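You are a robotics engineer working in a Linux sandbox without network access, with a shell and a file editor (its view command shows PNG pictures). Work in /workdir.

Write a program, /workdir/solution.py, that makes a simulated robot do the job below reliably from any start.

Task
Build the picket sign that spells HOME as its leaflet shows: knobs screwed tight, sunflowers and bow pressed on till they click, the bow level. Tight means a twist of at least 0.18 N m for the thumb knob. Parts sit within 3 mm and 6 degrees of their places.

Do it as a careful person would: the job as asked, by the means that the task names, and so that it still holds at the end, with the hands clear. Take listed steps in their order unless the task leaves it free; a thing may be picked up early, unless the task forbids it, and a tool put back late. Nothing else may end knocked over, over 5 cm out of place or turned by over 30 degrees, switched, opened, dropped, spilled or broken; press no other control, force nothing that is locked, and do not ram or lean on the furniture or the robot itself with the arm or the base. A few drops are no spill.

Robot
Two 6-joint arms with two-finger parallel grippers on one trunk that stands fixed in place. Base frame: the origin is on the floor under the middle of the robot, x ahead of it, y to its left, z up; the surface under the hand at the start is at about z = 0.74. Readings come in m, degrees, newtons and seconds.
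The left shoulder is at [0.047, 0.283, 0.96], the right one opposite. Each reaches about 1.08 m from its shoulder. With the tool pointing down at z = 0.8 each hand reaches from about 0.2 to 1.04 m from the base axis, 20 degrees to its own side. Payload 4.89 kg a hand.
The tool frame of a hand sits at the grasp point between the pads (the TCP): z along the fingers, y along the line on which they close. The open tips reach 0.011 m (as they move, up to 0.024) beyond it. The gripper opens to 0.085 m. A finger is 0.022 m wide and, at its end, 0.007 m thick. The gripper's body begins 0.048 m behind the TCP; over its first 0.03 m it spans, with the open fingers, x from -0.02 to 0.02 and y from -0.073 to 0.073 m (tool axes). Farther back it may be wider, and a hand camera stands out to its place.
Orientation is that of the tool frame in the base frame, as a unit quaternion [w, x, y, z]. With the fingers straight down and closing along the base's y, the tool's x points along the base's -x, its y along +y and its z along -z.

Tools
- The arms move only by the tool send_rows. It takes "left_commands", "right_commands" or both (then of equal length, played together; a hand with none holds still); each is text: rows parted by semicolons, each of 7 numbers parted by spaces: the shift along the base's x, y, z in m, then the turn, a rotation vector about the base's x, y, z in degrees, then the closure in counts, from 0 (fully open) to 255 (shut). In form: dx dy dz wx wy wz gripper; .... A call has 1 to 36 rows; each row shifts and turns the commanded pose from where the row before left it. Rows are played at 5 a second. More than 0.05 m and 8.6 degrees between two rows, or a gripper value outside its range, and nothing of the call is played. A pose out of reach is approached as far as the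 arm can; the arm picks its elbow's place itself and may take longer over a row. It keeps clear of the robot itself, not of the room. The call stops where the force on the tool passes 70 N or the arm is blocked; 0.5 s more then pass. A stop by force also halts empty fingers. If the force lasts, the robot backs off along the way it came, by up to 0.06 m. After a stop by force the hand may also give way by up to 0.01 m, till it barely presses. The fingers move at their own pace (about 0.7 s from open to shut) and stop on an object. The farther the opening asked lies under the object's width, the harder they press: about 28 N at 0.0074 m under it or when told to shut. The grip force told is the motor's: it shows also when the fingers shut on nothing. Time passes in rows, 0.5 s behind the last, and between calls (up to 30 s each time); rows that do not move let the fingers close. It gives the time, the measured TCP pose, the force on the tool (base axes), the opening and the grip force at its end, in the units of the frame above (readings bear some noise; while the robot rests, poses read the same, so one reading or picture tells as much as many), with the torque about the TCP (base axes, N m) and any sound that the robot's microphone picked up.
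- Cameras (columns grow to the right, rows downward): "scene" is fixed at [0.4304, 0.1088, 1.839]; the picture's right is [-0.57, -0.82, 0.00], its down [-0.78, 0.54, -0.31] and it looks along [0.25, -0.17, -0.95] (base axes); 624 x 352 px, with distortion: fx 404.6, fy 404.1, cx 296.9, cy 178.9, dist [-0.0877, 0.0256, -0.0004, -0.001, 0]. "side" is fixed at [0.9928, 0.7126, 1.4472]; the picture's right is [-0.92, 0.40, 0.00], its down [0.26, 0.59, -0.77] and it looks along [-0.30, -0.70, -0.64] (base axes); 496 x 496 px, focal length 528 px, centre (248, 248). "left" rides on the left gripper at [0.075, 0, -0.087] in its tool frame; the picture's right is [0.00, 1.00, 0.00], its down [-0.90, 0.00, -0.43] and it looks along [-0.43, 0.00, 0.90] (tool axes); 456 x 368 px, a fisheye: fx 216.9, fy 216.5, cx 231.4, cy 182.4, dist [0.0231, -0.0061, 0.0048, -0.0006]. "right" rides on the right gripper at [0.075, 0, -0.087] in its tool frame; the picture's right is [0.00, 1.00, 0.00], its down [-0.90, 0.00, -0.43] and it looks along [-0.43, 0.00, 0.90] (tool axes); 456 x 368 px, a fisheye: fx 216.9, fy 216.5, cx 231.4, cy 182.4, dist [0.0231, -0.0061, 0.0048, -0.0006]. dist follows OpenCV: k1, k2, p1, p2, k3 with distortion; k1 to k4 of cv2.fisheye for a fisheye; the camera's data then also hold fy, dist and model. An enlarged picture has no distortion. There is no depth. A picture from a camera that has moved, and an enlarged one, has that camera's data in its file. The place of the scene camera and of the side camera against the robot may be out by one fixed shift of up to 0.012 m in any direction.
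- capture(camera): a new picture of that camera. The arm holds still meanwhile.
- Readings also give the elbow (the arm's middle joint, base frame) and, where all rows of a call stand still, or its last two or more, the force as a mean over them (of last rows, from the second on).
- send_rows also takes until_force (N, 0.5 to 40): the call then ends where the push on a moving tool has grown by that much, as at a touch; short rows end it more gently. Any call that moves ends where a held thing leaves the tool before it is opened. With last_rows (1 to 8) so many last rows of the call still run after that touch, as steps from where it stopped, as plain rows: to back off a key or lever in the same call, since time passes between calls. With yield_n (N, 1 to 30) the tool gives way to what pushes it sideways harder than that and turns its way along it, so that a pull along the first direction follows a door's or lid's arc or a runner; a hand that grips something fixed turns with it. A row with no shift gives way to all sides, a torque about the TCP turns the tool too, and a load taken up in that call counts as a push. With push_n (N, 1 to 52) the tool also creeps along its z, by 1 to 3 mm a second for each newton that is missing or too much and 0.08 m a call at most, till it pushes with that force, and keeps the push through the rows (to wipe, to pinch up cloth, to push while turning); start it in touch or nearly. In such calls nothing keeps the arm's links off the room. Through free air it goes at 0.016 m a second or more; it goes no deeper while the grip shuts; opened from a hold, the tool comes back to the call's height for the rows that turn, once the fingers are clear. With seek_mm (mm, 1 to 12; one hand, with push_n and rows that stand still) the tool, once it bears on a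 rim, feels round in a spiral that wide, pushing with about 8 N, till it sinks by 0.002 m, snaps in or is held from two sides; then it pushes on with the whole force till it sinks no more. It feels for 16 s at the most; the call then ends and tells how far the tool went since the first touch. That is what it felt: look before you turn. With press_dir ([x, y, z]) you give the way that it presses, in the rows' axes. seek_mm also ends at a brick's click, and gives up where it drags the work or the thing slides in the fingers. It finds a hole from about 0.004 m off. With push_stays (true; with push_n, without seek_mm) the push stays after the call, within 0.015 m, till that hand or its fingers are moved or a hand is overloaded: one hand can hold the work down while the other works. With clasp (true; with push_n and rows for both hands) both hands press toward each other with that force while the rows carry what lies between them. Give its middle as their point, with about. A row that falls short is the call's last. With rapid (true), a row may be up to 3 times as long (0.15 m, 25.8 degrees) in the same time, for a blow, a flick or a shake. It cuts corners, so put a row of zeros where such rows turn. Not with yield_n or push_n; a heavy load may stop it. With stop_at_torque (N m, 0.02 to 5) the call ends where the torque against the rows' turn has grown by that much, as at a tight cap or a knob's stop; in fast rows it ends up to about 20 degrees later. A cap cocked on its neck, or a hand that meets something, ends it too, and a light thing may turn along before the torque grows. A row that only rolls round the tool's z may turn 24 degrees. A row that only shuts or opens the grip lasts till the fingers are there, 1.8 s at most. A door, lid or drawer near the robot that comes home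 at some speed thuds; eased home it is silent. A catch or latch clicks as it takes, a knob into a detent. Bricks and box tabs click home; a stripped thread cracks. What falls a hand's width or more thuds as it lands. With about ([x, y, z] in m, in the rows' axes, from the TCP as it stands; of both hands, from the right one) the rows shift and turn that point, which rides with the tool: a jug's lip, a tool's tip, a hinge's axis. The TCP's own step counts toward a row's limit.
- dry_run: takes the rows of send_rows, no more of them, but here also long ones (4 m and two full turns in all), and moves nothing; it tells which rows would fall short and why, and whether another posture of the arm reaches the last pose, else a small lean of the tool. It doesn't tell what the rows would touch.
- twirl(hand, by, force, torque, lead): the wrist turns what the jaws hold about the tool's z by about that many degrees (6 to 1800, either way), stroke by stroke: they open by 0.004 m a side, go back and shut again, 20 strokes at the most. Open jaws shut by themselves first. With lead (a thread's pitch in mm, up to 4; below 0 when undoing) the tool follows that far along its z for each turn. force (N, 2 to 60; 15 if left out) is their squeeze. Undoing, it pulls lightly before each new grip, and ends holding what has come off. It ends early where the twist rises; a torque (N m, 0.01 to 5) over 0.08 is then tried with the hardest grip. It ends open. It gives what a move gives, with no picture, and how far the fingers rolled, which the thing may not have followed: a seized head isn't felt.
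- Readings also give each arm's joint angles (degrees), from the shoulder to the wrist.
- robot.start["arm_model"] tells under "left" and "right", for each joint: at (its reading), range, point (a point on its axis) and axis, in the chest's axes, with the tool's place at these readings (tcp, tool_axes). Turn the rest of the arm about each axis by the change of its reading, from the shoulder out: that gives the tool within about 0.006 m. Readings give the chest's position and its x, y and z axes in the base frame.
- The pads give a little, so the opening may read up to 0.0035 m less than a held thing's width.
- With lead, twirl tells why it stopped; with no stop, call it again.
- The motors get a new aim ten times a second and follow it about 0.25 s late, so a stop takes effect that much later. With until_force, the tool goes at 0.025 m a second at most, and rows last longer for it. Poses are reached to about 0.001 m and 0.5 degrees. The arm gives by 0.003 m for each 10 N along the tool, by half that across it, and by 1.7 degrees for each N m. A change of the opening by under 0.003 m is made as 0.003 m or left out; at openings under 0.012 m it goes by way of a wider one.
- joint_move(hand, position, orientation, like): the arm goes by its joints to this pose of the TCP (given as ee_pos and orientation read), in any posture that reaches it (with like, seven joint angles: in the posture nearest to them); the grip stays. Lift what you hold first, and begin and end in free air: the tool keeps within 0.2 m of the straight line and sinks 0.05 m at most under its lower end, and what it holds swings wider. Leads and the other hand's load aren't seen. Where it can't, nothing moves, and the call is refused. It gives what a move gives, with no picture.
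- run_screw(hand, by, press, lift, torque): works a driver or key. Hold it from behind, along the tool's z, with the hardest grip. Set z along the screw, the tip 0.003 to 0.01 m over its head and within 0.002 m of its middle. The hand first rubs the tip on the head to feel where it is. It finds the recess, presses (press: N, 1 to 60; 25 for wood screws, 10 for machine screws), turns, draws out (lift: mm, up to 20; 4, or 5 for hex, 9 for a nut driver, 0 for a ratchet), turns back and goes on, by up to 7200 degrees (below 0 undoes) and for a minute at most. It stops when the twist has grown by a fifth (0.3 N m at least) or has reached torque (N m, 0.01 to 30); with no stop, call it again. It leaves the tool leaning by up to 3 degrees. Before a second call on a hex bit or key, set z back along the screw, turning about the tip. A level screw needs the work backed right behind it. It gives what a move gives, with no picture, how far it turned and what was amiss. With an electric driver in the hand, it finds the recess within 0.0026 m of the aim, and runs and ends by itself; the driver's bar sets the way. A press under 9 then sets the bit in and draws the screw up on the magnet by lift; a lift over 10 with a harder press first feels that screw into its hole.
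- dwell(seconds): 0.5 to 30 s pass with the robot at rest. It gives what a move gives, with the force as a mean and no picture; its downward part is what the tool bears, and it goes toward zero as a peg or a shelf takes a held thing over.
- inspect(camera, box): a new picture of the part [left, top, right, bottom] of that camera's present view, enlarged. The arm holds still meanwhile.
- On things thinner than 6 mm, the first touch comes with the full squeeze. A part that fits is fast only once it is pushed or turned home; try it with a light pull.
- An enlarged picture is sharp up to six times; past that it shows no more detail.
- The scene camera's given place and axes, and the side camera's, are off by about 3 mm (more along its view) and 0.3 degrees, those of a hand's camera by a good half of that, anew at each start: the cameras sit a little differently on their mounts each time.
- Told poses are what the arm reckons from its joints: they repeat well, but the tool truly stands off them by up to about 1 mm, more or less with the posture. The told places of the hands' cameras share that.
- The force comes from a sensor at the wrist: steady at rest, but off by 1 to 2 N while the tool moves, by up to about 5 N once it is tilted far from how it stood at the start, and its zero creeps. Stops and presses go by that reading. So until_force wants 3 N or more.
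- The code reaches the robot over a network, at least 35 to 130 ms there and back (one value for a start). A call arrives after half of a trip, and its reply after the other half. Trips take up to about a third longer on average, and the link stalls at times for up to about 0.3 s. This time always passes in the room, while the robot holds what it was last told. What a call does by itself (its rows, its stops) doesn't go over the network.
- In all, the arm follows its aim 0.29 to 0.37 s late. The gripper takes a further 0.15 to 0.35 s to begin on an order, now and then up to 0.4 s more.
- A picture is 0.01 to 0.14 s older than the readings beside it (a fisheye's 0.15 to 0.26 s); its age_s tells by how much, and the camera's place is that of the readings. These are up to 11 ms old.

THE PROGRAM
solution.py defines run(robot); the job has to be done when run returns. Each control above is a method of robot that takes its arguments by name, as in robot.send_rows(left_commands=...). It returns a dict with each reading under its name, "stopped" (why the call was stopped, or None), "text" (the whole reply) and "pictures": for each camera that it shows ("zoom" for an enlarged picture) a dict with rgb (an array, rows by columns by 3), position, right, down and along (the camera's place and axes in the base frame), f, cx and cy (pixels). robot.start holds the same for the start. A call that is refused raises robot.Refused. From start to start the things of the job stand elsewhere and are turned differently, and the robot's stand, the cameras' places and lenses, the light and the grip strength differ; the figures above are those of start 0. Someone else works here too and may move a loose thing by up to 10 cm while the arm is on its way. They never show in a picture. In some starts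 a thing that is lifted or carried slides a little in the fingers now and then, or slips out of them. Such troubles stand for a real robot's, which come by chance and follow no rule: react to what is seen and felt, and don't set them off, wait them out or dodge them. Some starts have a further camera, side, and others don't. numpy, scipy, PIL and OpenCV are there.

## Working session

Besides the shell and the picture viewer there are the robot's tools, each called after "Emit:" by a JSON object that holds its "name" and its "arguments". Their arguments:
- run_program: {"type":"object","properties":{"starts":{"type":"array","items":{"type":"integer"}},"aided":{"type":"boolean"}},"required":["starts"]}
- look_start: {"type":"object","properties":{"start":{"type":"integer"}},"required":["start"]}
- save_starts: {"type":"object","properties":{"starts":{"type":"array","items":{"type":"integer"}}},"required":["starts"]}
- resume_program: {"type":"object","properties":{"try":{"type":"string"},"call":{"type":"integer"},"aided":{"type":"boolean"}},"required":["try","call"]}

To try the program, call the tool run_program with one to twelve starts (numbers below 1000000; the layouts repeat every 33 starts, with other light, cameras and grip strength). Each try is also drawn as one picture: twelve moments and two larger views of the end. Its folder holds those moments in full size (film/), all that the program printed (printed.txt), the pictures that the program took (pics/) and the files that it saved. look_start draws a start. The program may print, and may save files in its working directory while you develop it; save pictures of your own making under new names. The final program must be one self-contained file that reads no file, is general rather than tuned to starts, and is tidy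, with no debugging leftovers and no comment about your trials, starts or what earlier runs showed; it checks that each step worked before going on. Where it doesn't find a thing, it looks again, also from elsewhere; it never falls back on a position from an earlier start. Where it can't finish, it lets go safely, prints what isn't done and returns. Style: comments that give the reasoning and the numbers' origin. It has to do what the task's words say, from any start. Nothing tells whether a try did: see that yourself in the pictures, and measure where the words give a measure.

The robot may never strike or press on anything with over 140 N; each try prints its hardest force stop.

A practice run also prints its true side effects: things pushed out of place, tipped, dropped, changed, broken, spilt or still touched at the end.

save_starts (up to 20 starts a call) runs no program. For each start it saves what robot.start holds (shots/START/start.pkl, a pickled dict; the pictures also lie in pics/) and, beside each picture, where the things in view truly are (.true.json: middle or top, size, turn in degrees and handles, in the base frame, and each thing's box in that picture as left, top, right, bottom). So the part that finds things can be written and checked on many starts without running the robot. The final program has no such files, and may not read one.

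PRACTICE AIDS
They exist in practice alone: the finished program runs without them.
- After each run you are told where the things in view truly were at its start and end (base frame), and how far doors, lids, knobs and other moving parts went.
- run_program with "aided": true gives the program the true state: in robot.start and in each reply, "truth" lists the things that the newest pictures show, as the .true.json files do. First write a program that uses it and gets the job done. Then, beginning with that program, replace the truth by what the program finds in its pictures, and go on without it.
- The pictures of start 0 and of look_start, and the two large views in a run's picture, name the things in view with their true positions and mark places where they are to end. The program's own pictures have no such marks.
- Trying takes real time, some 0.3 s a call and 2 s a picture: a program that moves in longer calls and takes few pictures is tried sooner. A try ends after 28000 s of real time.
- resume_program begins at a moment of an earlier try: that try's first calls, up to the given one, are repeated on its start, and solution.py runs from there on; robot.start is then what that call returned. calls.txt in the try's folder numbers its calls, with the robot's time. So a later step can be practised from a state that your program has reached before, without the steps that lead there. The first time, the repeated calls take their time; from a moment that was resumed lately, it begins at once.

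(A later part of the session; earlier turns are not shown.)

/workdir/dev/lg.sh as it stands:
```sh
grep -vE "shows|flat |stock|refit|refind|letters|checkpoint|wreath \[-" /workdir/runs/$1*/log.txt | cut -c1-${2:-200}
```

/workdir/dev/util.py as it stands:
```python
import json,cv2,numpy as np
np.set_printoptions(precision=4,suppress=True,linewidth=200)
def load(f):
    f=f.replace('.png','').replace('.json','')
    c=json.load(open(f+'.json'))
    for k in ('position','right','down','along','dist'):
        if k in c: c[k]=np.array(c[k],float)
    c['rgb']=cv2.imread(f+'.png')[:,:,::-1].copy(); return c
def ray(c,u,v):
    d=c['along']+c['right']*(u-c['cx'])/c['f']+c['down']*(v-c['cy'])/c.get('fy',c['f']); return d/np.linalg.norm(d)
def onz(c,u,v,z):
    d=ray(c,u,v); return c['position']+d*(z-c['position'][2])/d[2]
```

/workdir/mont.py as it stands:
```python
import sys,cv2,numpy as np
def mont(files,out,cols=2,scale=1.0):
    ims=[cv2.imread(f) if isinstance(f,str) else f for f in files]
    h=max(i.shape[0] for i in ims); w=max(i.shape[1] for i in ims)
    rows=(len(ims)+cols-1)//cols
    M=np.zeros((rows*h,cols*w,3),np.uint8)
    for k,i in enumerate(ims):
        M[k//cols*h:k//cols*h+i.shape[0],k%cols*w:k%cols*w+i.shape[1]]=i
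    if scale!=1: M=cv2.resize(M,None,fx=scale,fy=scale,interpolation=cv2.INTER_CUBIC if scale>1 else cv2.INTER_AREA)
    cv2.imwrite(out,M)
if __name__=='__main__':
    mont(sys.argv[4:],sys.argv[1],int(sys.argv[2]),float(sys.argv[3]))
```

```bash
cd /workdir && cat src/10_geom.py src/30_fit.py
```

```text
import collections
import functools
import itertools

import cv2
import numpy as np
from scipy.ndimage import gaussian_filter
from scipy.spatial import ConvexHull
from scipy.spatial.transform import Rotation

MM = 0.001
UP = np.array([0.0, 0.0, 1.0])
SIX_WAYS = np.vstack([np.eye(3), -np.eye(3)])


# ---------------------------------------------------------------- geometry

def unit(v):
    return np.asarray(v, float) / np.linalg.norm(v)


def rot(vector):
    """Rotation matrix of a rotation vector in degrees."""
    return Rotation.from_rotvec(np.asarray(vector, float), degrees=True).as_matrix()


def rotvec(matrix):
    return Rotation.from_matrix(matrix).as_rotvec(degrees=True)


def rot_z(degrees):
    return rot([0, 0, degrees])


def swing(a, b):
    """Rotation vector (degrees) of the shortest turn from direction a to direction b."""
    axis = np.cross(a, b)
    sine = np.linalg.norm(axis)
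    if sine < 1e-9:
        return np.zeros(3) if np.dot(a, b) > 0 else 180 * unit(np.cross(a, [0.6, 0.8, 0.1]))
    return axis / sine * np.degrees(np.arctan2(sine, np.dot(a, b)))


def angle(a, b):
    return float(np.linalg.norm(swing(a, b)))


def wrap(degrees, period=360):
    return (degrees + period / 2) % period - period / 2


def frame(place=(0, 0, 0), axes=None):
    """A pose as a 4 x 4 matrix."""
    pose = np.eye(4)
    pose[:3, 3] = place
    if axes is not None:
        pose[:3, :3] = axes
    return pose


def inverse(pose):
    return frame(-pose[:3, :3].T @ pose[:3, 3], pose[:3, :3].T)


def carry(pose, points):
    """Points of a pose's own frame, in the frame that the pose is given in."""
    return np.asarray(points, float) @ pose[:3, :3].T + pose[:3, 3]


def shifted(pose, shift):
    return frame(pose[:3, 3] + shift, pose[:3, :3])


def heading(pose):
    return float(np.degrees(np.arctan2(pose[1, 0], pose[0, 0])))


def tilt(pose):
    return angle(pose[:3, 2], UP)


class Solid:
    """A convex body, given by its corners."""

    def __init__(self, corners):
        self.corners = np.asarray(corners, float)
        self.planes = np.unique(ConvexHull(self.corners).equations.round(7), axis=0)
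        self.middle = self.corners.mean(0)
        self.radius = np.linalg.norm(self.corners - self.middle, axis=1).max()

    def crossed(self, eye, points, reach, margin):
        """Which sight lines eye + t (point - eye), 0 < t < reach, pass through the grown body."""
        slope = (points - eye) @ self.planes[:, :3].T
        start = self.planes[:, :3] @ eye + self.planes[:, 3] - margin
        cut = -start / np.where(np.abs(slope) < 1e-12, 1e-12, slope)
        enter = np.where(slope <= -1e-12, cut, 0).max(1)
        leave = np.where(slope > -1e-12, cut, reach).min(1)
        return np.maximum(enter, 0) < np.minimum(leave, reach)

    def gap(self, points):
        """Distance of points from the body (a lower bound near corners; below 0 inside)."""
        return (points @ self.planes[:, :3].T + self.planes[:, 3]).max(1)


def ring(radius, z, x=0.0, y=0.0, count=28):
    """A level circle; like the three helpers below it takes millimetres and gives metres."""
    turn = np.arange(count) * 2 * np.pi / count
    return np.c_[x + radius * np.cos(turn), y + radius * np.sin(turn), np.full(count, z)] * MM


def outline(corners, z):
    return np.c_[np.asarray(corners, float), np.full(len(corners), z)] * MM


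def prism(corners, bottom, top):
    return Solid(np.vstack([outline(corners, bottom), outline(corners, top)]))


def turned(profile, x=0.0, y=0.0, count=28):
    """A body of revolution from (radius, z) pairs."""
    return Solid(np.vstack([ring(radius, z, x, y, count) for radius, z in profile]))


def oblong(x0, x1, y0, y1):
    return [(x0, y0), (x1, y0), (x1, y1), (x0, y1)]


# ---------------------------------------------------------------- pictures and pose fitting

def tip_reach(opening):
    """How far the finger tips stand beyond the TCP: they swing on 57 mm links, from 11 mm when
    open to 24 mm when shut."""
    return 0.0241 - 0.057 + np.sqrt(0.057 ** 2 - (opening / 2 - 0.0062) ** 2)


def gripper_solids(opening):
    """Pads, finger links and body in the tool frame."""
    y, tip = opening / 2 / MM, tip_reach(opening) / MM
    solids = [prism(oblong(-38, 38, -38, 38), -75, -130), prism(oblong(-20, 20, -38, 38), -48, -80)]
    for side in (1, -1):
        solids.append(prism(oblong(-11, 11, side * y, side * (y + 7)), tip - 38, tip))
        links = [(9, y + 7, tip - 5), (9, y + 14, tip - 8), (13, y + 2, tip - 38),
                 (14, y + 22, tip - 36), (14, y / 2 + 54, tip - 50), (20, y + 2, tip - 46),
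                 (20, 8, -60), (20, 70, -65)]
        solids.append(Solid([np.array([s * a, side * b, c]) * MM
                             for a, b, c in links for s in (1, -1)]))
    return solids


class View:
    """A hand camera's picture with the camera's pose (x right, y down, z along).

    That pose is reckoned from the tool's, so that what is seen and where the hand goes agree.
    """

    def __init__(self, picture, tool, mount, opening):
        self.tool, self.camera = tool, tool @ mount
        self.focal = np.array([picture['f'], picture.get('fy', picture['f'])], float)
        self.centre = np.array([picture['cx'], picture['cy']], float) - 0.5  # told from the corner
        self.fisheye = picture['dist'] if picture.get('model') == 'fisheye' else None
        self.rgb = np.asarray(picture['rgb'], np.float32)
        self.gripper = [(solid, self.tool) for solid in gripper_solids(opening)]
        self.blurred = {}

    @property
    def eye(self):
        return self.camera[:3, 3]

    def local(self, points):
        return (np.asarray(points, float) - self.eye) @ self.camera[:3, :3]

    def project(self, points):
        local = self.local(points)
        if self.fisheye is None:
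            return self.centre + self.focal * local[..., :2] / np.maximum(local[..., 2:], 1e-3)
        off = np.linalg.norm(local[..., :2], axis=-1, keepdims=True) + 1e-12
        theta = np.arctan2(off, local[..., 2:])
        bent = theta * (1 + sum(k * theta ** (2 * i + 2) for i, k in enumerate(self.fisheye)))
        return self.centre + self.focal * local[..., :2] * bent / off

    def inside(self, pixels, border=2):
        size = np.array(self.rgb.shape[1::-1])
        return np.all((pixels > border) & (pixels < size - 1 - border), axis=-1)

    def colours(self, pixels, blur=0.7):
        """Colours at a 2-D array of pixel positions."""
        blur = max(0.7, round(blur * 2) / 2)
        if blur not in self.blurred:
            self.blurred[blur] = cv2.GaussianBlur(self.rgb, (0, 0), blur)
        return cv2.remap(self.blurred[blur], pixels.astype(np.float32), None, cv2.INTER_LINEAR,
                         borderMode=cv2.BORDER_REPLICATE)

    def blocked(self, points, bodies, reach=0.995, margin=MM):
        """Which sight lines to the points meet one of the (solid, pose) bodies."""
        hit = np.zeros(len(points), bool)
        rays = points - self.eye
        rays /= np.linalg.norm(rays, axis=1, keepdims=True)
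        for solid, pose in bodies:
            near = np.linalg.norm(np.cross(rays, carry(pose, solid.middle) - self.eye), axis=1)
            test = (near < solid.radius + 2 * abs(margin)) & ~hit
            if test.any():
                back = inverse(pose)
                hit[test] = solid.crossed(carry(back, self.eye), carry(back, points[test]),
                                          reach, margin)
        return hit


def along_loop(view, world, spacing):
    """Evenly spread points on a closed loop, with the loop's outward normals in the picture."""
    pixels = view.project(world)
    sides = np.roll(pixels, -1, 0) - pixels
    lengths = np.linalg.norm(sides, axis=1) + 1e-9
    ends = np.cumsum(lengths)
    count = int(np.clip(ends[-1] / spacing, 12, 160))
    at = (np.arange(count) + 0.5) * ends[-1] / count
    side = np.searchsorted(ends, at)
    share = (1 - (ends[side] - at) / lengths[side])[:, None]
    points = world[side] * (1 - share) + np.roll(world, -1, 0)[side] * share
    sense = np.sign(np.sum(pixels[:, 0] * sides[:, 1] - pixels[:, 1] * sides[:, 0]))
    return points, sense * sides[side][:, ::-1] * [1, -1] / lengths[side, None]


def contour(view, layer, pose, others):
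    """Visible points of a layer's outline, with their normals."""
    points, normals = [], []
    for shape in layer.shapes:
        if isinstance(shape, Solid):
            world = carry(pose, shape.corners)
            hull = cv2.convexHull(view.project(world).astype(np.float32), returnPoints=False)
            on, normal = along_loop(view, world[hull[:, 0]], 4)
            siblings = [(other, pose) for other in layer.shapes if other is not shape]
            free = ~view.blocked(on, siblings, 9, 0.2 * MM)
        else:
            on, normal = along_loop(view, carry(pose, shape), 4)
            free = np.full(len(on), (view.eye - on[0]) @ pose[:3, 2] > 0)
        points.append(on[free])
        normals.append(normal[free])
    points, normals = np.vstack(points), np.vstack(normals)
    seen = view.inside(view.project(points), 4) & (view.local(points)[:, 2] > 0.02)
    seen &= ~view.blocked(points, view.gripper, 9 if layer.shade is None else 0.995)
    seen &= ~view.blocked(points, others)
    seen &= ~view.blocked(points, [(solid, pose) for solid in layer.hidden_by], 0.995, 0)
    return points[seen], normals[seen]


def belonging(colours, inner, outer):
    """For each colour, the chance that it is the part's and not the surroundings', judged by
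    histograms of the colours just inside and just outside the present outline."""
    cells = np.minimum(np.sqrt(np.maximum(colours, 0)) * 1.5, 23).astype(int) @ [576, 24, 1]
    counts = []
    for chosen in (cells[:, inner], cells[:, outer]):
        count = np.bincount(chosen.ravel(), minlength=24 ** 3).reshape(24, 24, 24) / chosen.size
        counts.append(gaussian_filter(count, 0.6).ravel()[cells] + 1e-6)
    return counts[0] / (counts[0] + counts[1])


def find_edges(view, layer, points, normals, reach):
    """Search along each normal, up to reach metres, for the layer's edge.

    Returns the edges' offsets in metres and a weight that is 0 where there is no edge.
    """
    scale = view.focal[0] / view.local(points)[:, 2]
    step = max(1.0, float(np.median(scale)) * reach / 10)
    span = int(np.ceil(max(2.0, np.median(scale) * reach / step)))
    offsets = np.arange(-span - 5, span + 6)
    pixels = view.project(points)[:, None] + normals[:, None] * (offsets * step)[:, None]
    colours = view.colours(pixels, 0.6 * step)
    change = (colours[:, 2:] - colours[:, :-2]) / 2
    floor = 25 + (colours[:, 2:] + colours[:, :-2]).mean(2) / 2
    if layer.shade is None:
        strength = np.linalg.norm(change, axis=2) / np.sqrt(floor * 150)
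        own = belonging(colours, offsets < -0.3 * span - 1, offsets > 0.3 * span + 1)
        sums = np.cumsum(own, 1) / 4
        drop = 2 * sums[:, 4:-5] - sums[:, :-9] - sums[:, 9:] - own[:, 5:-4] / 4 + own[:, 9:] / 4
        fitting = np.clip(drop[:, :2 * span + 1], 0.03, 1)
    else:
        strength = np.maximum(0, -change @ layer.shade) / np.sqrt(floor * 150)
        fitting = 1.0
    before, here, after = (strength[:, 3 + i:4 + i + 2 * span] for i in range(3))
    nearness = np.exp(-0.5 * (offsets[5:-5] / span) ** 2)
    merit = np.sqrt(np.minimum(here, 0.25)) * fitting * nearness
    merit *= (here >= before) & (here > after) & (here > 0.012)
    rows, best = np.arange(len(points)), merit.argmax(1)
    low, top, high = before[rows, best], here[rows, best], after[rows, best]
    between = 0.5 * (high - low) / np.maximum(2 * top - low - high, 1e-6)
    found = (best - span + np.clip(between, -0.5, 0.5)) * step / scale
    return found, np.minimum(merit[rows, best] / nearness[best] / 0.2, 1) * (merit[rows, best] > 0)


def edge_equations(view, model, pose, reach, others):
    """Per outline point: its place, the direction in which a shift of it is seen, the shift
    that would bring it on the edge, and that edge's weight."""
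    found = [(np.zeros((0, 3)), np.zeros((0, 3)), np.zeros(0), np.zeros(0))]
    for layer in model.layers:
        if not layer.reach[0] <= reach <= layer.reach[1]:
            continue
        points, normals = contour(view, layer, pose, others)
        if len(points) < 4:
            continue
        offsets, weights = find_edges(view, layer, points, normals, reach)
        local = view.local(points)
        slant = -(normals * local[:, :2]).sum(1) / local[:, 2]
        directions = np.c_[normals, slant] @ view.camera[:3, :3].T
        found.append((points, directions, offsets, weights * layer.weight))
    return [np.concatenate(column) for column in zip(*found)]


def robust(offsets, weights, reach):
    """Cauchy weights over the variance of one edge point (0.4 mm, as neighbours err alike)."""
    return weights / (1 + (offsets / (0.25 * reach)) ** 2) / max(0.4 * MM, 0.25 * reach) ** 2


class Fit:
    """A fitted pose; share is the part of the visible outline that lies on an edge."""

    def __init__(self, pose, share, count):
        self.pose, self.share, self.count = pose, share, count


def fit_pose(model, pose, views, reaches, spread, others=(), axes=None, riders=()):
    """Move a model till its outlines lie on the pictures' edges.

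    reaches are the search widths of the rounds, in mm. spread says how far the pose may be
    expected to lie from this first guess: mm along, then degrees about, the given axes (the
    guess's own by default). others are bodies that may hide it; riders are further (model, pose,
    others) that move along with it.
    """
    anchor, members = pose, [(model, pose, others), *riders]
    axes = np.kron(np.eye(2), anchor[:3, :3] if axes is None else axes)
    sigma = np.r_[np.array(spread[:3]) * MM, np.radians(spread[3:])]
    prior = axes @ np.diag(sigma ** -2) @ axes.T
    for reach in np.array(reaches) * MM:
        motion = pose @ inverse(anchor)
        parts = [edge_equations(view, shape, motion @ start, reach, hiding)
                 for view in views for shape, start, hiding in members]
        points, directions, offsets, weights = (np.concatenate(c) for c in zip(*parts))
        if len(points) < 8:  # a close-up may show only the details of a later round
            fit = Fit(pose, 0.0, 0)
            continue
        rows = np.c_[directions, np.cross(points - pose[:3, 3], directions)]
        away = np.r_[pose[:3, 3] - anchor[:3, 3],
                     np.radians(rotvec(pose[:3, :3] @ anchor[:3, :3].T))]
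        step = np.zeros(6)
        for width in (2, 1, 1, 1):
            weighted = rows.T * robust(offsets - rows @ step, weights, reach * width)
            step = np.linalg.solve(weighted @ rows + prior, weighted @ offsets - prior @ away)
        pose = frame(pose[:3, 3] + step[:3], rot(np.degrees(step[3:])) @ pose[:3, :3])
        close = np.exp(-0.5 * ((offsets - rows @ step) / (0.45 * reach)) ** 2)
        fit = Fit(pose, float(np.mean(close * np.minimum(2 * weights, 1))), len(points))
    return fit


def fit_mount(model, pose, views, height):
    """How the camera truly sits in the tool frame, from views of one thing with the hand turned.

    The told place errs by up to 3 mm and 0.3 degrees. That error turns with the hand while the
    thing stays, so both can be solved for together. Only its upright part hardly shows that way;
    the thing's known height settles it. Returns the mount and the thing's pose.
    """
    told, error = inverse(views[0].tool) @ views[0].camera, np.zeros(6)
    prior = np.diag(np.r_[1, 1, 0.1 * MM, 1, 1, 1, [3 * MM] * 3, [0.004] * 3] ** -2)
    for reach in np.array([6, 5, 4, 3, 2, 2, 1.5, 1, 1, 1]) * MM:
        parts = []
        for view in views:
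            points, directions, offsets, weights = edge_equations(view, model, pose, reach, ())
            seen = directions @ view.camera[:3, :3]
            rows = np.c_[directions, np.cross(points - pose[:3, 3], directions),
                         -seen, -np.cross(view.local(points), seen)]
            parts.append((rows, offsets, weights))
        rows, offsets, weights = (np.concatenate(c) for c in zip(*parts))
        step = np.zeros(12)
        for width in (2, 1, 1, 1):
            weighted = rows.T * robust(offsets - rows @ step, weights, reach * width) / 10
            away = np.r_[0, 0, pose[2, 3] - height, 0, 0, 0, error]
            step = np.linalg.solve(weighted @ rows + prior, weighted @ offsets - prior @ away)
        pose = frame(pose[:3, 3] + step[:3], rot(np.degrees(step[3:6])) @ pose[:3, :3])
        error += step[6:]
        mount = told @ frame(error[:3], rot(np.degrees(error[3:])))
        for view in views:
            view.camera = view.tool @ mount
    return mount, pose
```

```bash
cd /workdir && cat src/40_survey.py; cat dev/vis.py; ls runs; dev/lg.sh 017_start13 | tail -60
```

```text
# ---------------------------------------------------------------- finding things by colour

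TABLE_Z = 0.74  # the told height of the surface
BOARD_Z = TABLE_Z + 0.009  # the kit lies on a 9 mm board
FACE_Z = BOARD_Z + 0.014  # the back's face; most parts have their top within 3 mm of this height


def chroma(rgb):
    """Logarithms of red and of blue over green; the 6 keeps noise in the dark from looking gaudy."""
    logs = np.log(rgb + 6)
    return logs[..., 0] - logs[..., 1], logs[..., 2] - logs[..., 1]


def board_tint(view):
    """The board's chroma in a camera; all colours are judged against it, which undoes the cast.

    It is the tan that lies right below the camera: farther out the floor has nearly the same.
    """
    steps = np.linspace(-0.15, 0.15, 60)
    below = np.stack(np.broadcast_arrays(view.eye[0] + steps[:, None], view.eye[1] + 2 * steps,
                                         BOARD_Z), -1)
    pixels = view.project(below)
    rgb = view.colours(pixels, 1)[view.inside(pixels)]
    red, blue = chroma(rgb)
    tan = (red > 0.05) & (red < 0.35) & (blue < -0.15) & (blue > -0.55) & (rgb[:, 1] > 70)
    lean = red + 0.57 * blue  # higher on the darker wood of the back and the rails
    tan &= lean < np.percentile(lean[tan], 20) + 0.05
    return np.median(red[tan]), np.median(blue[tan])


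def paint(view, tint):
    """Per pixel: red and blue against the board's, and brightness against the board's."""
    rgb = cv2.GaussianBlur(view.rgb, (0, 0), 0.8)
    red, blue = chroma(rgb)
    red, blue, light = red - tint[0], blue - tint[1], rgb.mean(2)
    glaring = rgb.min(2) > 232  # clipped to a hueless white, which only paint and paper reach
    red[glaring], blue[glaring] = -0.15, 0.22
    board = (np.hypot(red, blue) < 0.07) & (light > 50)
    table = (np.hypot(red + 0.27, blue - 0.36) < 0.09) & (light > 60)
    levels = np.r_[light[board], light[table] / 1.2]
    return np.dstack([red, blue, light / (np.median(levels) if len(levels) > 500 else 140)])


def colour_classes(colour):
    """Masks by colour. Against the board (0, 0, 1) the table is about (-0.27, 0.36, 1.2), paper and
    white paint (-0.15, 0.2, 1.5), green paint (-0.29, 0.1, 1.1), the back and rails (0.1, 0.06,
    0.7), black parts (-0.16, 0.3, 0.2 to 0.8 with their sheen) and petals (0.2, -0.7, 0.9)."""
    red, blue, light = np.moveaxis(colour, -1, 0)
    bluish = (blue - red > 0.535) & (blue > 0.25)
    greenish = (red < -0.17) & (blue + 1.3 * red <= -0.08) & ((blue > -0.03) | (red < -0.26))
    grey = (blue > 0.1) & (red < -0.05) & ~bluish & ~greenish
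    return {
        'table': bluish & (light > 0.5),
        'board': (np.hypot(red, blue) < 0.09) & (light > 0.6),
        'white': grey & (light > 0.95),
        'paper': grey & (light > 0.95) & (blue - red < 0.48),
        'green': greenish & (light > 0.5),
        'leaf': greenish & (blue < 0.1) & (red < -0.33),
        'brown': (red + 0.57 * blue > 0.06) & (red > 0.025) & (blue < 0.2) & (light < 1.25),
        'black': (grey & (light < 0.85)) | ((light < 0.5) & (blue > 0.08) & (red < 0.05)),
        'yellow': (blue < -0.2) & (red > -0.2),  # in sunlight the petals' red clips
        'red': (red > 0.12) & (blue > 0.12) & (red + blue > 0.36),
    }


class Plan:
    """A top view of a patch of the table, pieced together from pictures and sorted by colour.

    With a room, sight lines that meet the leaflet or pass the table's edge are left out.
    """

    def __init__(self, views, low, high, cell, height=FACE_Z, room=None):
        self.low, self.cell, self.height = np.asarray(low, float), cell, height
        xs, ys = (np.arange(a, b, cell) for a, b in zip(low, high))
        points = np.stack(np.broadcast_arrays(xs[:, None], ys[None], height), -1)
        colour = np.zeros(points.shape, np.float32)
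        best = np.full(points.shape[:2], 0.45)  # cosine of the flattest sight line still used
        for view in views:
            pixels = view.project(points)
            rays = view.eye - points
            steep = rays[..., 2] / np.linalg.norm(rays, axis=2)
            ground = points - rays * (height - TABLE_Z) / rays[..., 2:]
            coarse = ground[::3, ::3]
            hiding = view.gripper + view.load + (room.leaflet if room else [])
            hidden = view.blocked(coarse.reshape(-1, 3), hiding, 1, 3 * MM)
            hidden = np.kron(hidden.reshape(coarse.shape[:2]), np.ones((3, 3), bool))
            use = view.inside(pixels) & ~hidden[:len(xs), :len(ys)] & (steep > best)
            if room:
                use &= within(room.table, ground, 0.003)
            if view.fisheye is not None:  # the lens's rim is dark
                use &= np.linalg.norm(pixels - view.centre, axis=2) < 0.97 * view.focal[0]
            colour[use] = cv2.remap(view.paint, pixels.astype(np.float32), None,
                                    cv2.INTER_LINEAR)[use]
            best[use] = steep[use]
        self.colour = colour  #DEV
        self.seen = best > 0.45
        self.masks = {name: mask & self.seen for name, mask in colour_classes(colour).items()}
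        self.open = self.seen.copy()

    def cells(self, points):
        """OpenCV drawing coordinates of world points."""
        return np.round((np.asarray(points)[:, :2] - self.low) / self.cell)[:, ::-1].astype(np.int32)

    def world(self, cells):
        return np.asarray(cells, float).reshape(-1, 2)[:, ::-1] * self.cell + self.low

    def area(self, points, grow=0.0):
        """The mask of the points' convex hull, grown (or shrunk) by so many metres."""
        mask = np.zeros(self.seen.shape, np.uint8)
        hull = cv2.convexHull(self.cells(points))
        cv2.fillConvexPoly(mask, hull, 1)
        cv2.polylines(mask, [hull], True, int(grow >= 0), max(1, int(2 * abs(grow) / self.cell)))
        return mask > 0

    def explain(self, parts, eye):
        """Take known parts' own colours out of the masks, so that what lies on them still shows.
        Later parts cover earlier ones."""
        covered = np.zeros(self.seen.shape, bool)
        for part in parts[::-1]:
            rays = part.corners - eye
            corners = eye + rays * (self.height - eye[2]) / rays[:, 2:]
            for name in FOOTPRINTS[part.kind][0]:
                self.masks[name] &= covered | ~self.area(corners, 0.003)
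            covered |= self.area(corners, -0.005)

    def patches(self, mask, least, thinnest):
        """Outlines of a mask's patches of at least that area, largest first, less thin threads."""
        brush = np.ones((int(thinnest / self.cell) | 1,) * 2)
        mask = cv2.morphologyEx(mask.astype(np.uint8), cv2.MORPH_OPEN, brush)
        loops = cv2.findContours(mask, cv2.RETR_EXTERNAL, cv2.CHAIN_APPROX_SIMPLE)[0]
        return [self.world(loop) for loop in sorted(loops, key=cv2.contourArea, reverse=True)
                if cv2.contourArea(loop) * self.cell ** 2 > least]

    def search(self, kind, count):
        """The best matches of a kind's footprint: (score, place, heading), best first.

        The score is how much of the footprint has the kind's colours, less how much of a 7 mm
        band round it has them too. Each match is struck out, so nothing is found twice.
        """
        colours, corners, turns, least = FOOTPRINTS[kind]
        mask = (np.any([self.masks[name] for name in colours], 0) & self.open).astype(np.float32)
        shape = outline(corners, 0)
        half = int((np.linalg.norm(shape, axis=1).max() + 0.012) / self.cell)
        score, turn_of = np.zeros(mask.shape), np.zeros(mask.shape)
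        for turn in turns:
            body = np.zeros((2 * half + 1,) * 2, np.uint8)
            spots = (shape @ rot_z(turn).T)[:, 1::-1] / self.cell + half
            cv2.fillPoly(body, [np.round(spots * 8).astype(np.int32)], 1, shift=3)
            distance = cv2.distanceTransform(1 - body, cv2.DIST_L2, 3) * self.cell
            band = (distance > 0.002) & (distance < 0.009)
            response = cv2.filter2D(mask, -1, body / body.sum() - band / band.sum(),
                                    borderType=cv2.BORDER_CONSTANT)
            turn_of[response > score] = turn
            score = np.maximum(score, response)
        matches = []
        while len(matches) < count and score.max() > least:
            row, column = np.unravel_index(score.argmax(), score.shape)
            place = np.r_[self.world([column, row])[0], self.height]
            matches.append((score[row, column], place, turn_of[row, column]))
            footprint = carry(frame(place, rot_z(turn_of[row, column])), shape)
            self.open &= ~self.area(footprint, 0.004)
            score[self.area(footprint, 0.4 * np.ptp(shape, axis=0)[:2].min())] = 0
        return matches


def disc(radius):
    return ring(radius, 0)[:, :2] / MM


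# kind: colour classes, footprint in mm, turns to try and the least score. The large kinds come
# first, since their holes and shadows could pass for small parts.
FOOTPRINTS = {
    'back': (['brown'], oblong(-85, 85, -145, 145), range(-90, 90, 5), 0.45),
    'sign': (['brown', 'white', 'green', 'black', 'leaf', 'yellow', 'red'],
             oblong(-85, 85, -145, 145), range(-90, 90, 3), 0.35),
    'rail': (['brown'], RAIL_OUTLINE, range(-90, 90, 4), 0.45),
    'white picket': (['white'], PICKET_OUTLINE, range(0, 360, 5), 0.5),
    'green picket': (['green'], PICKET_OUTLINE, range(0, 360, 5), 0.5),
    'plaque': (['black', 'leaf', 'white', 'green'], PLATE_OUTLINE, range(0, 180, 10), 0.5),
    'sunflower': (['yellow'], disc(17), [0], 0.35),
    'bow': (['red'], oblong(-7, 7, -23, 23), range(0, 180, 10), 0.22),
    'knob': (['black'], disc(14), [0], 0.4),
}
KIT = {'back': 1, 'rail': 2, 'white picket': 2, 'green picket': 2, 'plaque': 4, 'sunflower': 4,
       'bow': 1, 'knob': 4}
TOPS = {'back': 0, 'rail': 6, 'white picket': 6, 'green picket': 6, 'plaque': 14, 'sunflower': 14,
        'bow': 14, 'knob': 14}  # how far (mm) a kind's origin usually lies under the plan
REACHED = (0.2, -0.95), (1.35, 0.95)  # corners of the region that the two hands can look at


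def rectangle_round(points):
    return cv2.boxPoints(cv2.minAreaRect(np.asarray(points, np.float32))).astype(float)


def within(polygon, points, margin=0.0):
    """Which points lie inside a convex polygon by at least the margin, seen from above."""
    sides = ConvexHull(polygon).equations
    return (np.asarray(points)[..., :2] @ sides[:, :2].T + sides[:, 2]).max(-1) < -margin


class Room:
    """The fixed things, from a plan at the table's height: table, board, leaflet and walls."""

    def __init__(self, views):
        self.plan = plan = Plan(views, *REACHED, 0.003, TABLE_Z)
        self.table, self.board, self.leaflet = None, None, []
        blue = plan.patches(plan.masks['table'], 0.003, 0.03)
        if not blue:
            return
        self.blue = np.vstack(blue)
        self.table = rectangle_round(self.blue)
        top = plan.area(self.table, -0.004)
        for wood in plan.patches((plan.masks['board'] | plan.masks['brown']) & top, 0.05, 0.015)[:1]:
            # Seen from over its middle, the board's top reaches out by 3 mm in this plan.
            self.board = rectangle_round(wood)
            self.board -= 0.003 * np.sign(self.board - self.board.mean(0))
            top[:plan.cells(self.board + 0.009)[:, 1].max()] = False
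            for sheet in plan.patches(plan.masks['paper'] & top, 0.015, 0)[:1]:
                self.leaflet = self.wedge_over(sheet)

    @staticmethod
    def wedge_over(sheet):
        """The leaflet is an A-frame behind the board; its foot is the near side of the paper."""
        hull = cv2.approxPolyDP(cv2.convexHull(sheet.astype(np.float32)), 0.008, True)[:, 0]
        sides = [(a, b) for a, b in zip(hull, np.roll(hull, -1, 0)) if abs(a[1] - b[1]) > 0.2]
        if not sides:
            return []
        right, left = sorted(min(sides, key=lambda side: side[0][0] + side[1][0]),
                             key=lambda corner: corner[1])
        across = left - right
        foot = frame(np.r_[(left + right) / 2, TABLE_Z],
                     rot_z(np.degrees(np.arctan2(-across[0], across[1]))))
        # It is an A3 sheet leaning back by 30 degrees; what wasn't seen of it may be on either side.
        half = 210 + abs(np.linalg.norm(across) / MM - 420) / 2
        return [(Solid(np.vstack([outline(oblong(0, 300, -half, half), 0),
                                  outline(oblong(130, 170, -half, half), 265)])), foot)]

    def slab(self):
        return prism(self.board / MM, TABLE_Z / MM - 9, BOARD_Z / MM)

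    def over_ground(self, points):
        """The least distance of the points from the table and the board; below 0 inside them."""
        return min(points[:, 2].min() - TABLE_Z, self.slab.gap(points).min())

    def heights_near(self, point):
        """What a small thing at this place may stand on: table, board or, at its rim, either."""
        return [height for height, there in ((TABLE_Z, not within(self.board, point, 0.012)),
                                             (BOARD_Z, within(self.board, point, -0.008))) if there]

    def bound(self, sense):
        """How far an arm's links may go to one side: to the table's edge, unless floor shows
        beyond it, as a wall may stand right there."""
        if self.table is None:
            return 0.0
        edge = (self.blue[:, 1] * sense).max() - 0.003
        strip = self.plan.area([(x, (edge + y) * sense) for x in (0.4, 1.0) for y in (0.05, 0.15)])
        seen = np.count_nonzero(strip & self.plan.seen)
        floor = np.count_nonzero(strip & (self.plan.masks['board'] | self.plan.masks['brown']))
        return edge + (0.1 if floor > max(0.5 * seen, 200) else 0.0)
import glob,json,sys,time
exec(''.join(open(f).read() for f in sorted(glob.glob('/workdir/src/[1-4]*.py'))))
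np.set_printoptions(precision=3,suppress=True,linewidth=200)
sys.path.insert(0,'/workdir/dev'); sys.path.insert(0,'/workdir')
from util import load
from mont import mont
import pickle
def mount_of(start,side):
    c=start['pictures'][side]; m=start['arm_model'][side]
    T=frame(start[side+'_ee_pos'],Rotation.from_matrix(np.array(m['tool_axes']).T).as_matrix())
    A=Rotation.from_matrix(np.array([c['right'],c['down'],c['along']]).T).as_matrix()
    return inverse(T)@frame(c['position'],A)
def draw(view,model,pose,others=(),s=2,reach=1.0,grip=False):
    im=cv2.resize(view.rgb.astype(np.uint8)[:,:,::-1],None,fx=s,fy=s,interpolation=cv2.INTER_CUBIC).copy()
    for L in model.layers:
        p,n=contour(view,L,pose,others)
        if len(p)<4: continue
        o,w=find_edges(view,L,p,n,reach*MM)
        for u,oo,ww in zip(view.project(p),o,w):
            cv2.circle(im,tuple(np.round(((u+.5)*s-.5)*16).astype(int).tolist()),12,(0,255,0) if ww>.3 and abs(oo)<.4*MM*reach else (0,0,255),-1,cv2.LINE_AA,4)
    if grip:
        for so,T in view.gripper:
            w=carry(T,so.corners)
            if (view.local(w)[:,2]>0.005).all(): cv2.polylines(im,[cv2.convexHull(((view.project(w)+.5)*s).astype(np.int32))],True,(255,255,0),1)
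    return im
def rect(view,pose,z,hx,hy,res=0.1,grid=5):
    xs=np.arange(hx,-hx,-res); ys=np.arange(hy,-hy,-res)
    P=np.stack(np.broadcast_arrays(xs[:,None],ys[None,:],z),-1)*MM
    im=view.colours(view.project(carry(pose,P))).astype(np.uint8)[:,:,::-1].copy()
    if grid:
        for x in range(-200,201,grid):
            for y in range(-200,201,grid):
                cv2.circle(im,(int(round((hy-y)/res)),int(round((hx-x)/res))),2 if x==0 or y==0 else 1,(255,0,255),-1)
    return im
def show(T): return '%s tilt %.2f head %.2f'%((T[:3,3]*1000).round(2),tilt(T),heading(T))
def lv(run,n):
    d=pickle.load(open(glob.glob('/workdir/runs/%s/v%03d.pkl'%(run,n))[0],'rb'))
    d['shot']['rgb']=cv2.imdecode(np.frombuffer(d['jpg'],np.uint8),1)
    v=View(d['shot'],d['tool'],d['mount'],d['opening']); v.side=d['side']; v.number=n; v.time=d['time']
    if d['tint'] is not None: v.paint=paint(v,d['tint'])
    return v
def truth(start):
    for cam in ('scene','side'):
        f='/workdir/shots/%d/pics/000_%s.true.json'%(start%33,cam)
        try: yield from json.load(open(f))['things']; return
        except FileNotFoundError: pass
COL={'table':(200,130,60),'board':(110,170,210),'white':(255,255,255),'green':(120,220,120),'leaf':(0,120,0),'brown':(30,50,110),'black':(30,30,30),'yellow':(0,220,255),'red':(0,0,255)}
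def planpic(plan):
    im=np.full(plan.seen.shape+(3,),(128,0,128),np.uint8); im[plan.seen]=(128,128,128)
    for k,c in COL.items(): im[plan.masks[k]]=c
    return im
002_start0
003_start0
004_start0
005_start6
005_start8
006_start0
007_start1
007_start11
007_start14
007_start18
007_start4
007_start5
007_start6
007_start7
008_start1
008_start4
008_start6
008_start8
009_start10
010_start10
011_start10
012_start10
013_start0
013_start10
013_start2
014_start0
014_start10
014_start2
014_start3
015_start1
015_start10
015_start13
015_start15
015_start18
015_start4
015_start6
015_start8
016_start7
017_start1
017_start11
017_start12
017_start13
017_start18
017_start4
017_start5
017_start9
    sign [125] [0.26 1.35 0.09] turn 0.11 share 0.65 891
    check 126 [-0.27 -0.02] turn 1.17 shares [0.76 0.48 0.44]
STEP 7 knob (-62.0, 99.0, 18.0) t 728.7
      poses ['0.69@0', '0.55@131', '0.77@49', '0.77@49', '0.77@49', '0.55@131', '0.45@176']
  located knob [463.1 328.  746.3] tilt 48.8 head -11.94 share 0.77 views 128 
  plan direct right (0, 27.2, 0) pitch 0 open 43 cost 6.2 goal [575.   85.5 781. ] tilt 0.0 head 179.89
    MOVED
      poses ['0.68@0', '0.75@49', '0.75@49', '0.75@49', '0.75@49', '0.54@132', '0.45@175']
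  located knob [463.1 327.9 746.8] tilt 49.3 head -26.61 share 0.75 views 132 
  plan direct right (0, 27.2, 0) pitch 0 open 43 cost 7.3 goal [575.   85.5 781. ] tilt 0.0 head 179.89
    MOVED
      poses ['0.63@0', '0.67@49', '0.66@49', '0.67@49', '0.67@49', '0.46@134', '0.40@176']
  located knob [463.1 328.2 746.5] tilt 48.9 head -24.30 share 0.67 views 136 
  plan direct right (0, 27.2, 0) pitch 0 open 43 cost 6.3 goal [575.   85.5 781. ] tilt 0.0 head 179.89
    MOVED
      poses ['0.69@0', '0.54@132', '0.76@49', '0.76@49', '0.76@49', '0.55@132', '0.45@176']
  located knob [463.  328.2 746.7] tilt 49.0 head -10.99 share 0.76 views 140 
  plan direct right (0, 27.2, 0) pitch 0 open 43 cost 6.3 goal [575.   85.5 781. ] tilt 0.0 head 179.89
    MOVED
      poses ['0.69@0', '0.76@49', '0.53@132', '0.75@49', '0.76@49', '0.54@132', '0.45@177']
  located knob [463.  328.1 746.4] tilt 48.7 head -7.72 share 0.76 views 144 
  plan direct right (0, 27.2, 0) pitch 0 open 43 cost 6.2 goal [575.   85.5 781. ] tilt 0.0 head 179.89
    MOVED
      poses ['0.67@0', '0.72@50', '0.73@49', '0.72@49', '0.73@49', '0.50@133', '0.43@176']
  located knob [463.2 328.  746.7] tilt 49.4 head -7.20 share 0.73 views 148 
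  plan direct right (0, 27.2, 0) pitch 0 open 43 cost 7.3 goal [575.   85.5 781. ] tilt 0.0 head 179.89
    MOVED
      poses ['0.70@0', '0.55@131', '0.77@49', '0.77@49', '0.77@49', '0.55@131', '0.46@176']
  located knob [463.1 328.2 746.6] tilt 49.3 head -8.44 share 0.77 views 152 
  plan direct right (0, 27.2, 0) pitch 0 open 43 cost 7.3 goal [575.   85.5 781. ] tilt 0.0 head 179.89
    MOVED
      poses ['0.63@0', '0.68@49', '0.67@49', '0.66@48', '0.68@49', '0.45@135', '0.40@176']
  located knob [463.1 328.1 746.3] tilt 48.6 head -1.33 share 0.68 views 156 
  plan direct right (0, 27.2, 0) pitch 0 open 43 cost 6.2 goal [575.   85.5 781. ] tilt 0.0 head 179.89
    MOVED
      poses ['0.63@0', '0.67@49', '0.67@49', '0.66@49', '0.66@49', '0.44@135', '0.40@176']
  located knob [463.2 328.2 746.4] tilt 49.0 head -25.09 share 0.67 views 160 
  plan direct right (0, 27.2, 0) pitch 0 open 43 cost 6.3 goal [575.   85.5 781. ] tilt 0.0 head 179.89
    MOVED
      poses ['0.66@0', '0.75@49', '0.75@49', '0.74@49', '0.74@49', '0.54@132', '0.44@176']
  located knob [463.  328.4 746. ] tilt 48.8 head 23.27 share 0.75 views 164 
  plan direct right (180, 27.2, 0) pitch 0 open 43 cost 7.2 goal [575.   85.5 781. ] tilt 0.0 head 179.89
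    gripped 0.0 hold [50.3 70.8 97. ] tilt 175.7 head -0.96
    WRONG WIDTH
      poses ['0.65@0', '0.72@49', '0.73@49', '0.73@49', '0.73@49', '0.52@132', '0.44@177']
  located knob [463.3 328.2 745.9] tilt 49.0 head -8.68 share 0.73 views 169 
  plan direct right (0, 27.2, 0) pitch 0 open 43 cost 7.3 goal [575.   85.5 781. ] tilt 0.0 head 179.89
    MOVED
      poses ['0.66@0', '0.71@49', '0.70@49', '0.70@49', '0.70@49', '0.50@134', '0.42@176']
  located knob [463.1 328.1 746.6] tilt 49.0 head -5.06 share 0.71 views 173 
  plan direct right (0, 27.2, 0) pitch 0 open 43 cost 7.3 goal [575.   85.5 781. ] tilt 0.0 head 179.89
    MOVED
      poses ['0.67@0', '0.54@132', '0.75@49', '0.75@49', '0.75@49', '0.53@132', '0.44@176']
  located knob [463.1 328.1 746.3] tilt 49.0 head -24.32 share 0.75 views 177 
  plan direct right (0, 27.2, 0) pitch 0 open 43 cost 7.3 goal [575.   85.5 781. ] tilt 0.0 head 179.89
    MOVED
      poses ['0.69@0', '0.56@131', '0.78@49', '0.77@49', '0.78@49', '0.57@131', '0.46@176']
  located knob [463.2 328.  746.3] tilt 49.0 head -10.70 share 0.78 views 181 
  plan direct right (0, 27.2, 0) pitch 0 open 43 cost 6.3 goal [575.   85.5 781. ] tilt 0.0 head 179.89
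    MOVED
```

```bash
cd /workdir && awk '/^STEP 7/{p=1} p{print}' runs/017_start13/full.txt | grep -v bore | head -40 | cut -c1-400; grep -n "gripped 0.0" -B22 runs/017_start13/full.txt | cut -c1-330 | tail -24; head -3 runs/017_start13/calls.txt
```

```text
STEP 7 knob (-62.0, 99.0, 18.0) t 728.7
    l 732.1 [455.2 330.6 917.6] f [-0.7 -0.4 -0.4] tq [0.16 0.03 0.02] w 0.0848 
    view 128
    refind [(0.83, [-3.0, -3.0], 0.0)]
    l 734.3 [412.8 388.4 858.6] f [ 0.  -0.5 -0.3] tq [ 0.18 -0.05  0.  ] w 0.0848 
    view 129
    l 736.8 [491.8 268.  857.8] f [ 0.2 -0.8 -0.4] tq [ 0.01 -0.03  0.01] w 0.0848 
    view 130
      poses ['0.69@0', '0.55@131', '0.77@49', '0.77@49', '0.77@49', '0.55@131', '0.45@176']
      shows 129 covered 1.00 share 0.76
      shows 130 covered 1.00 share 0.84
  located knob [463.1 328.  746.3] tilt 48.8 head -11.94 share 0.77 views 128 
  plan direct right (0, 27.2, 0) pitch 0 open 43 cost 6.2 goal [575.   85.5 781. ] tilt 0.0 head 179.89
    l 741.6 [ 419.5  520.4 1020.1] f [-0.6 -0.5 -0.3] tq [ 0.17 -0.01  0.  ] w 0.0848 
    r 748.3 [409.8 252.4 886.1] f [-1.3  0.7  3.2] tq [-0.21  0.13 -0.01] w 0.0432 
    view 131
      shows 131 covered 0.00 share 0.00
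    MOVED
    r 749.4 [407.5 252.7 889.5] f [-1.4  0.5  2.7] tq [-0.18  0.06  0.  ] w 0.0432 
    r 756.1 [ 420.1 -517.2 1019. ] f [-0.2  0.2  0.4] tq [-0.12  0.02 -0.02] w 0.0432 
    l 758.7 [457.4 328.5 911.9] f [ 0.6 -1.2 -0.5] tq [0.08 0.07 0.03] w 0.0848 
    view 132
    refind [(0.82, [-4.0, 0.0], 0.0)]
    l 760.9 [412.2 388.6 857.7] f [ 0.1 -0.3 -0.7] tq [ 0.13 -0.03  0.02] w 0.0848 
    view 133
    l 763.3 [491.6 267.8 857.9] f [ 0.2 -0.9 -0.6] tq [ 0.01 -0.02  0.01] w 0.0848 
    view 134
      poses ['0.68@0', '0.75@49', '0.75@49', '0.75@49', '0.75@49', '0.54@132', '0.45@175']
      shows 133 covered 1.00 share 0.78
      shows 134 covered 1.00 share 0.84
  located knob [463.1 327.9 746.8] tilt 49.3 head -26.61 share 0.75 views 132 
  plan direct right (0, 27.2, 0) pitch 0 open 43 cost 7.3 goal [575.   85.5 781. ] tilt 0.0 head 179.89
    l 768.2 [ 420.4  520.2 1020.7] f [-0.6 -0.4 -0.2] tq [0.16 0.02 0.  ] w 0.0848 
    r 774.4 [410.2 250.5 886.8] f [-1.   0.2  2.4] tq [-0.17  0.09  0.02] w 0.0432 
    view 135
      shows 135 covered 0.00 share 0.00
    MOVED
    r 775.4 [410.3 250.3 887. ] f [-0.9  0.3  2.5] tq [-0.17  0.1   0.01] w 0.0432 
    r 782.2 [ 420.6 -516.4 1019.3] f [-0.3  0.2  0.6] tq [-0.1  -0.01 -0.01] w 0.0432 
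    l 784.7 [456.3 328.2 912.4] f [ 0.4 -1.5 -0.6] tq [ 0.11 -0.01 -0.02] w 0.0848 
--
807-    l 974.4 [ 420.1  520.3 1020.2] f [-0.8 -0.4 -0.2] tq [ 0.18 -0.04 -0.01] w 0.0848 
808-    r 979.2 [408.9 248.9 878.4] f [-1.9  0.5  3. ] tq [-0.2   0.03 -0.02] w 0.0432 
809-    view 167
810-      shows 167 covered 0.99 share 0.68
811-    refit [462.9 328.1 746.6] tilt 48.6 head -178.16
812-    r 980.3 [410.  249.2 878.4] f [-1.6  0.6  3.3] tq [-0.2   0.11 -0.03] w 0.0432 
813-    r 981.2 [410.  249.2 878.4] f [-1.7  0.8  3. ] tq [-0.24  0.07 -0.06] w 0.0432 
814-    r 982.1 [410.  249.2 878.4] f [-1.8  0.5  3.1] tq [-0.2   0.07 -0.01] w 0.0432 
815-    r 983.1 [410.  249.2 878.4] f [-1.7  0.7  3.1] tq [-0.22  0.08 -0.04] w 0.0432 
816-    r 985.8 [429.9 249.3 861.1] f [-1.6  0.7  3.2] tq [-0.22  0.11 -0.04] w 0.0432 
817-    r 986.8 [431.5 257.2 851. ] f [-1.   0.9  2.9] tq [-0.24  0.13 -0.06] w 0.0432 
818-    r 987.7 [431.4 257.1 850.9] f [-1.2  0.8  2.7] tq [-0.24  0.08 -0.05] w 0.0432 
819-    r 988.7 [431.4 257.1 850.9] f [-1.3  0.8  2.8] tq [-0.23  0.08 -0.05] w 0.0432 
820-    r 989.6 [431.4 257.1 850.9] f [-1.3  0.7  2.7] tq [-0.22  0.08 -0.03] w 0.0432 
821-    view 168
822-      shows 168 covered 0.99 share 0.73
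823-    refit [463.  328.  746.4] tilt 48.6 head -177.86
824-    r 990.7 [431.4 257.1 850.9] f [-1.4  0.9  2.8] tq [-0.24  0.08 -0.06] w 0.0432 
825-    r 991.7 [431.4 257.1 850.9] f [-1.1  0.6  2.8] tq [-0.22  0.1  -0.03] w 0.0432 
826-    r 992.6 [431.4 257.1 850.9] f [-1.1  0.8  2.9] tq [-0.24  0.11 -0.05] w 0.0432 
827-    r 993.5 [431.4 257.1 850.9] f [-1.3  0.8  2.8] tq [-0.23  0.09 -0.05] w 0.0432 
828-    r 995.3 [431.5 257.1 850.9] f [-1.2  0.8  2.8] tq [-0.22  0.12 -0.03] w 0.0 
829:    gripped 0.0 hold [50.3 70.8 97. ] tilt 175.7 head -0.96
1 2.6 s send_rows
2 5.1 s send_rows
3 8.8 s send_rows
```

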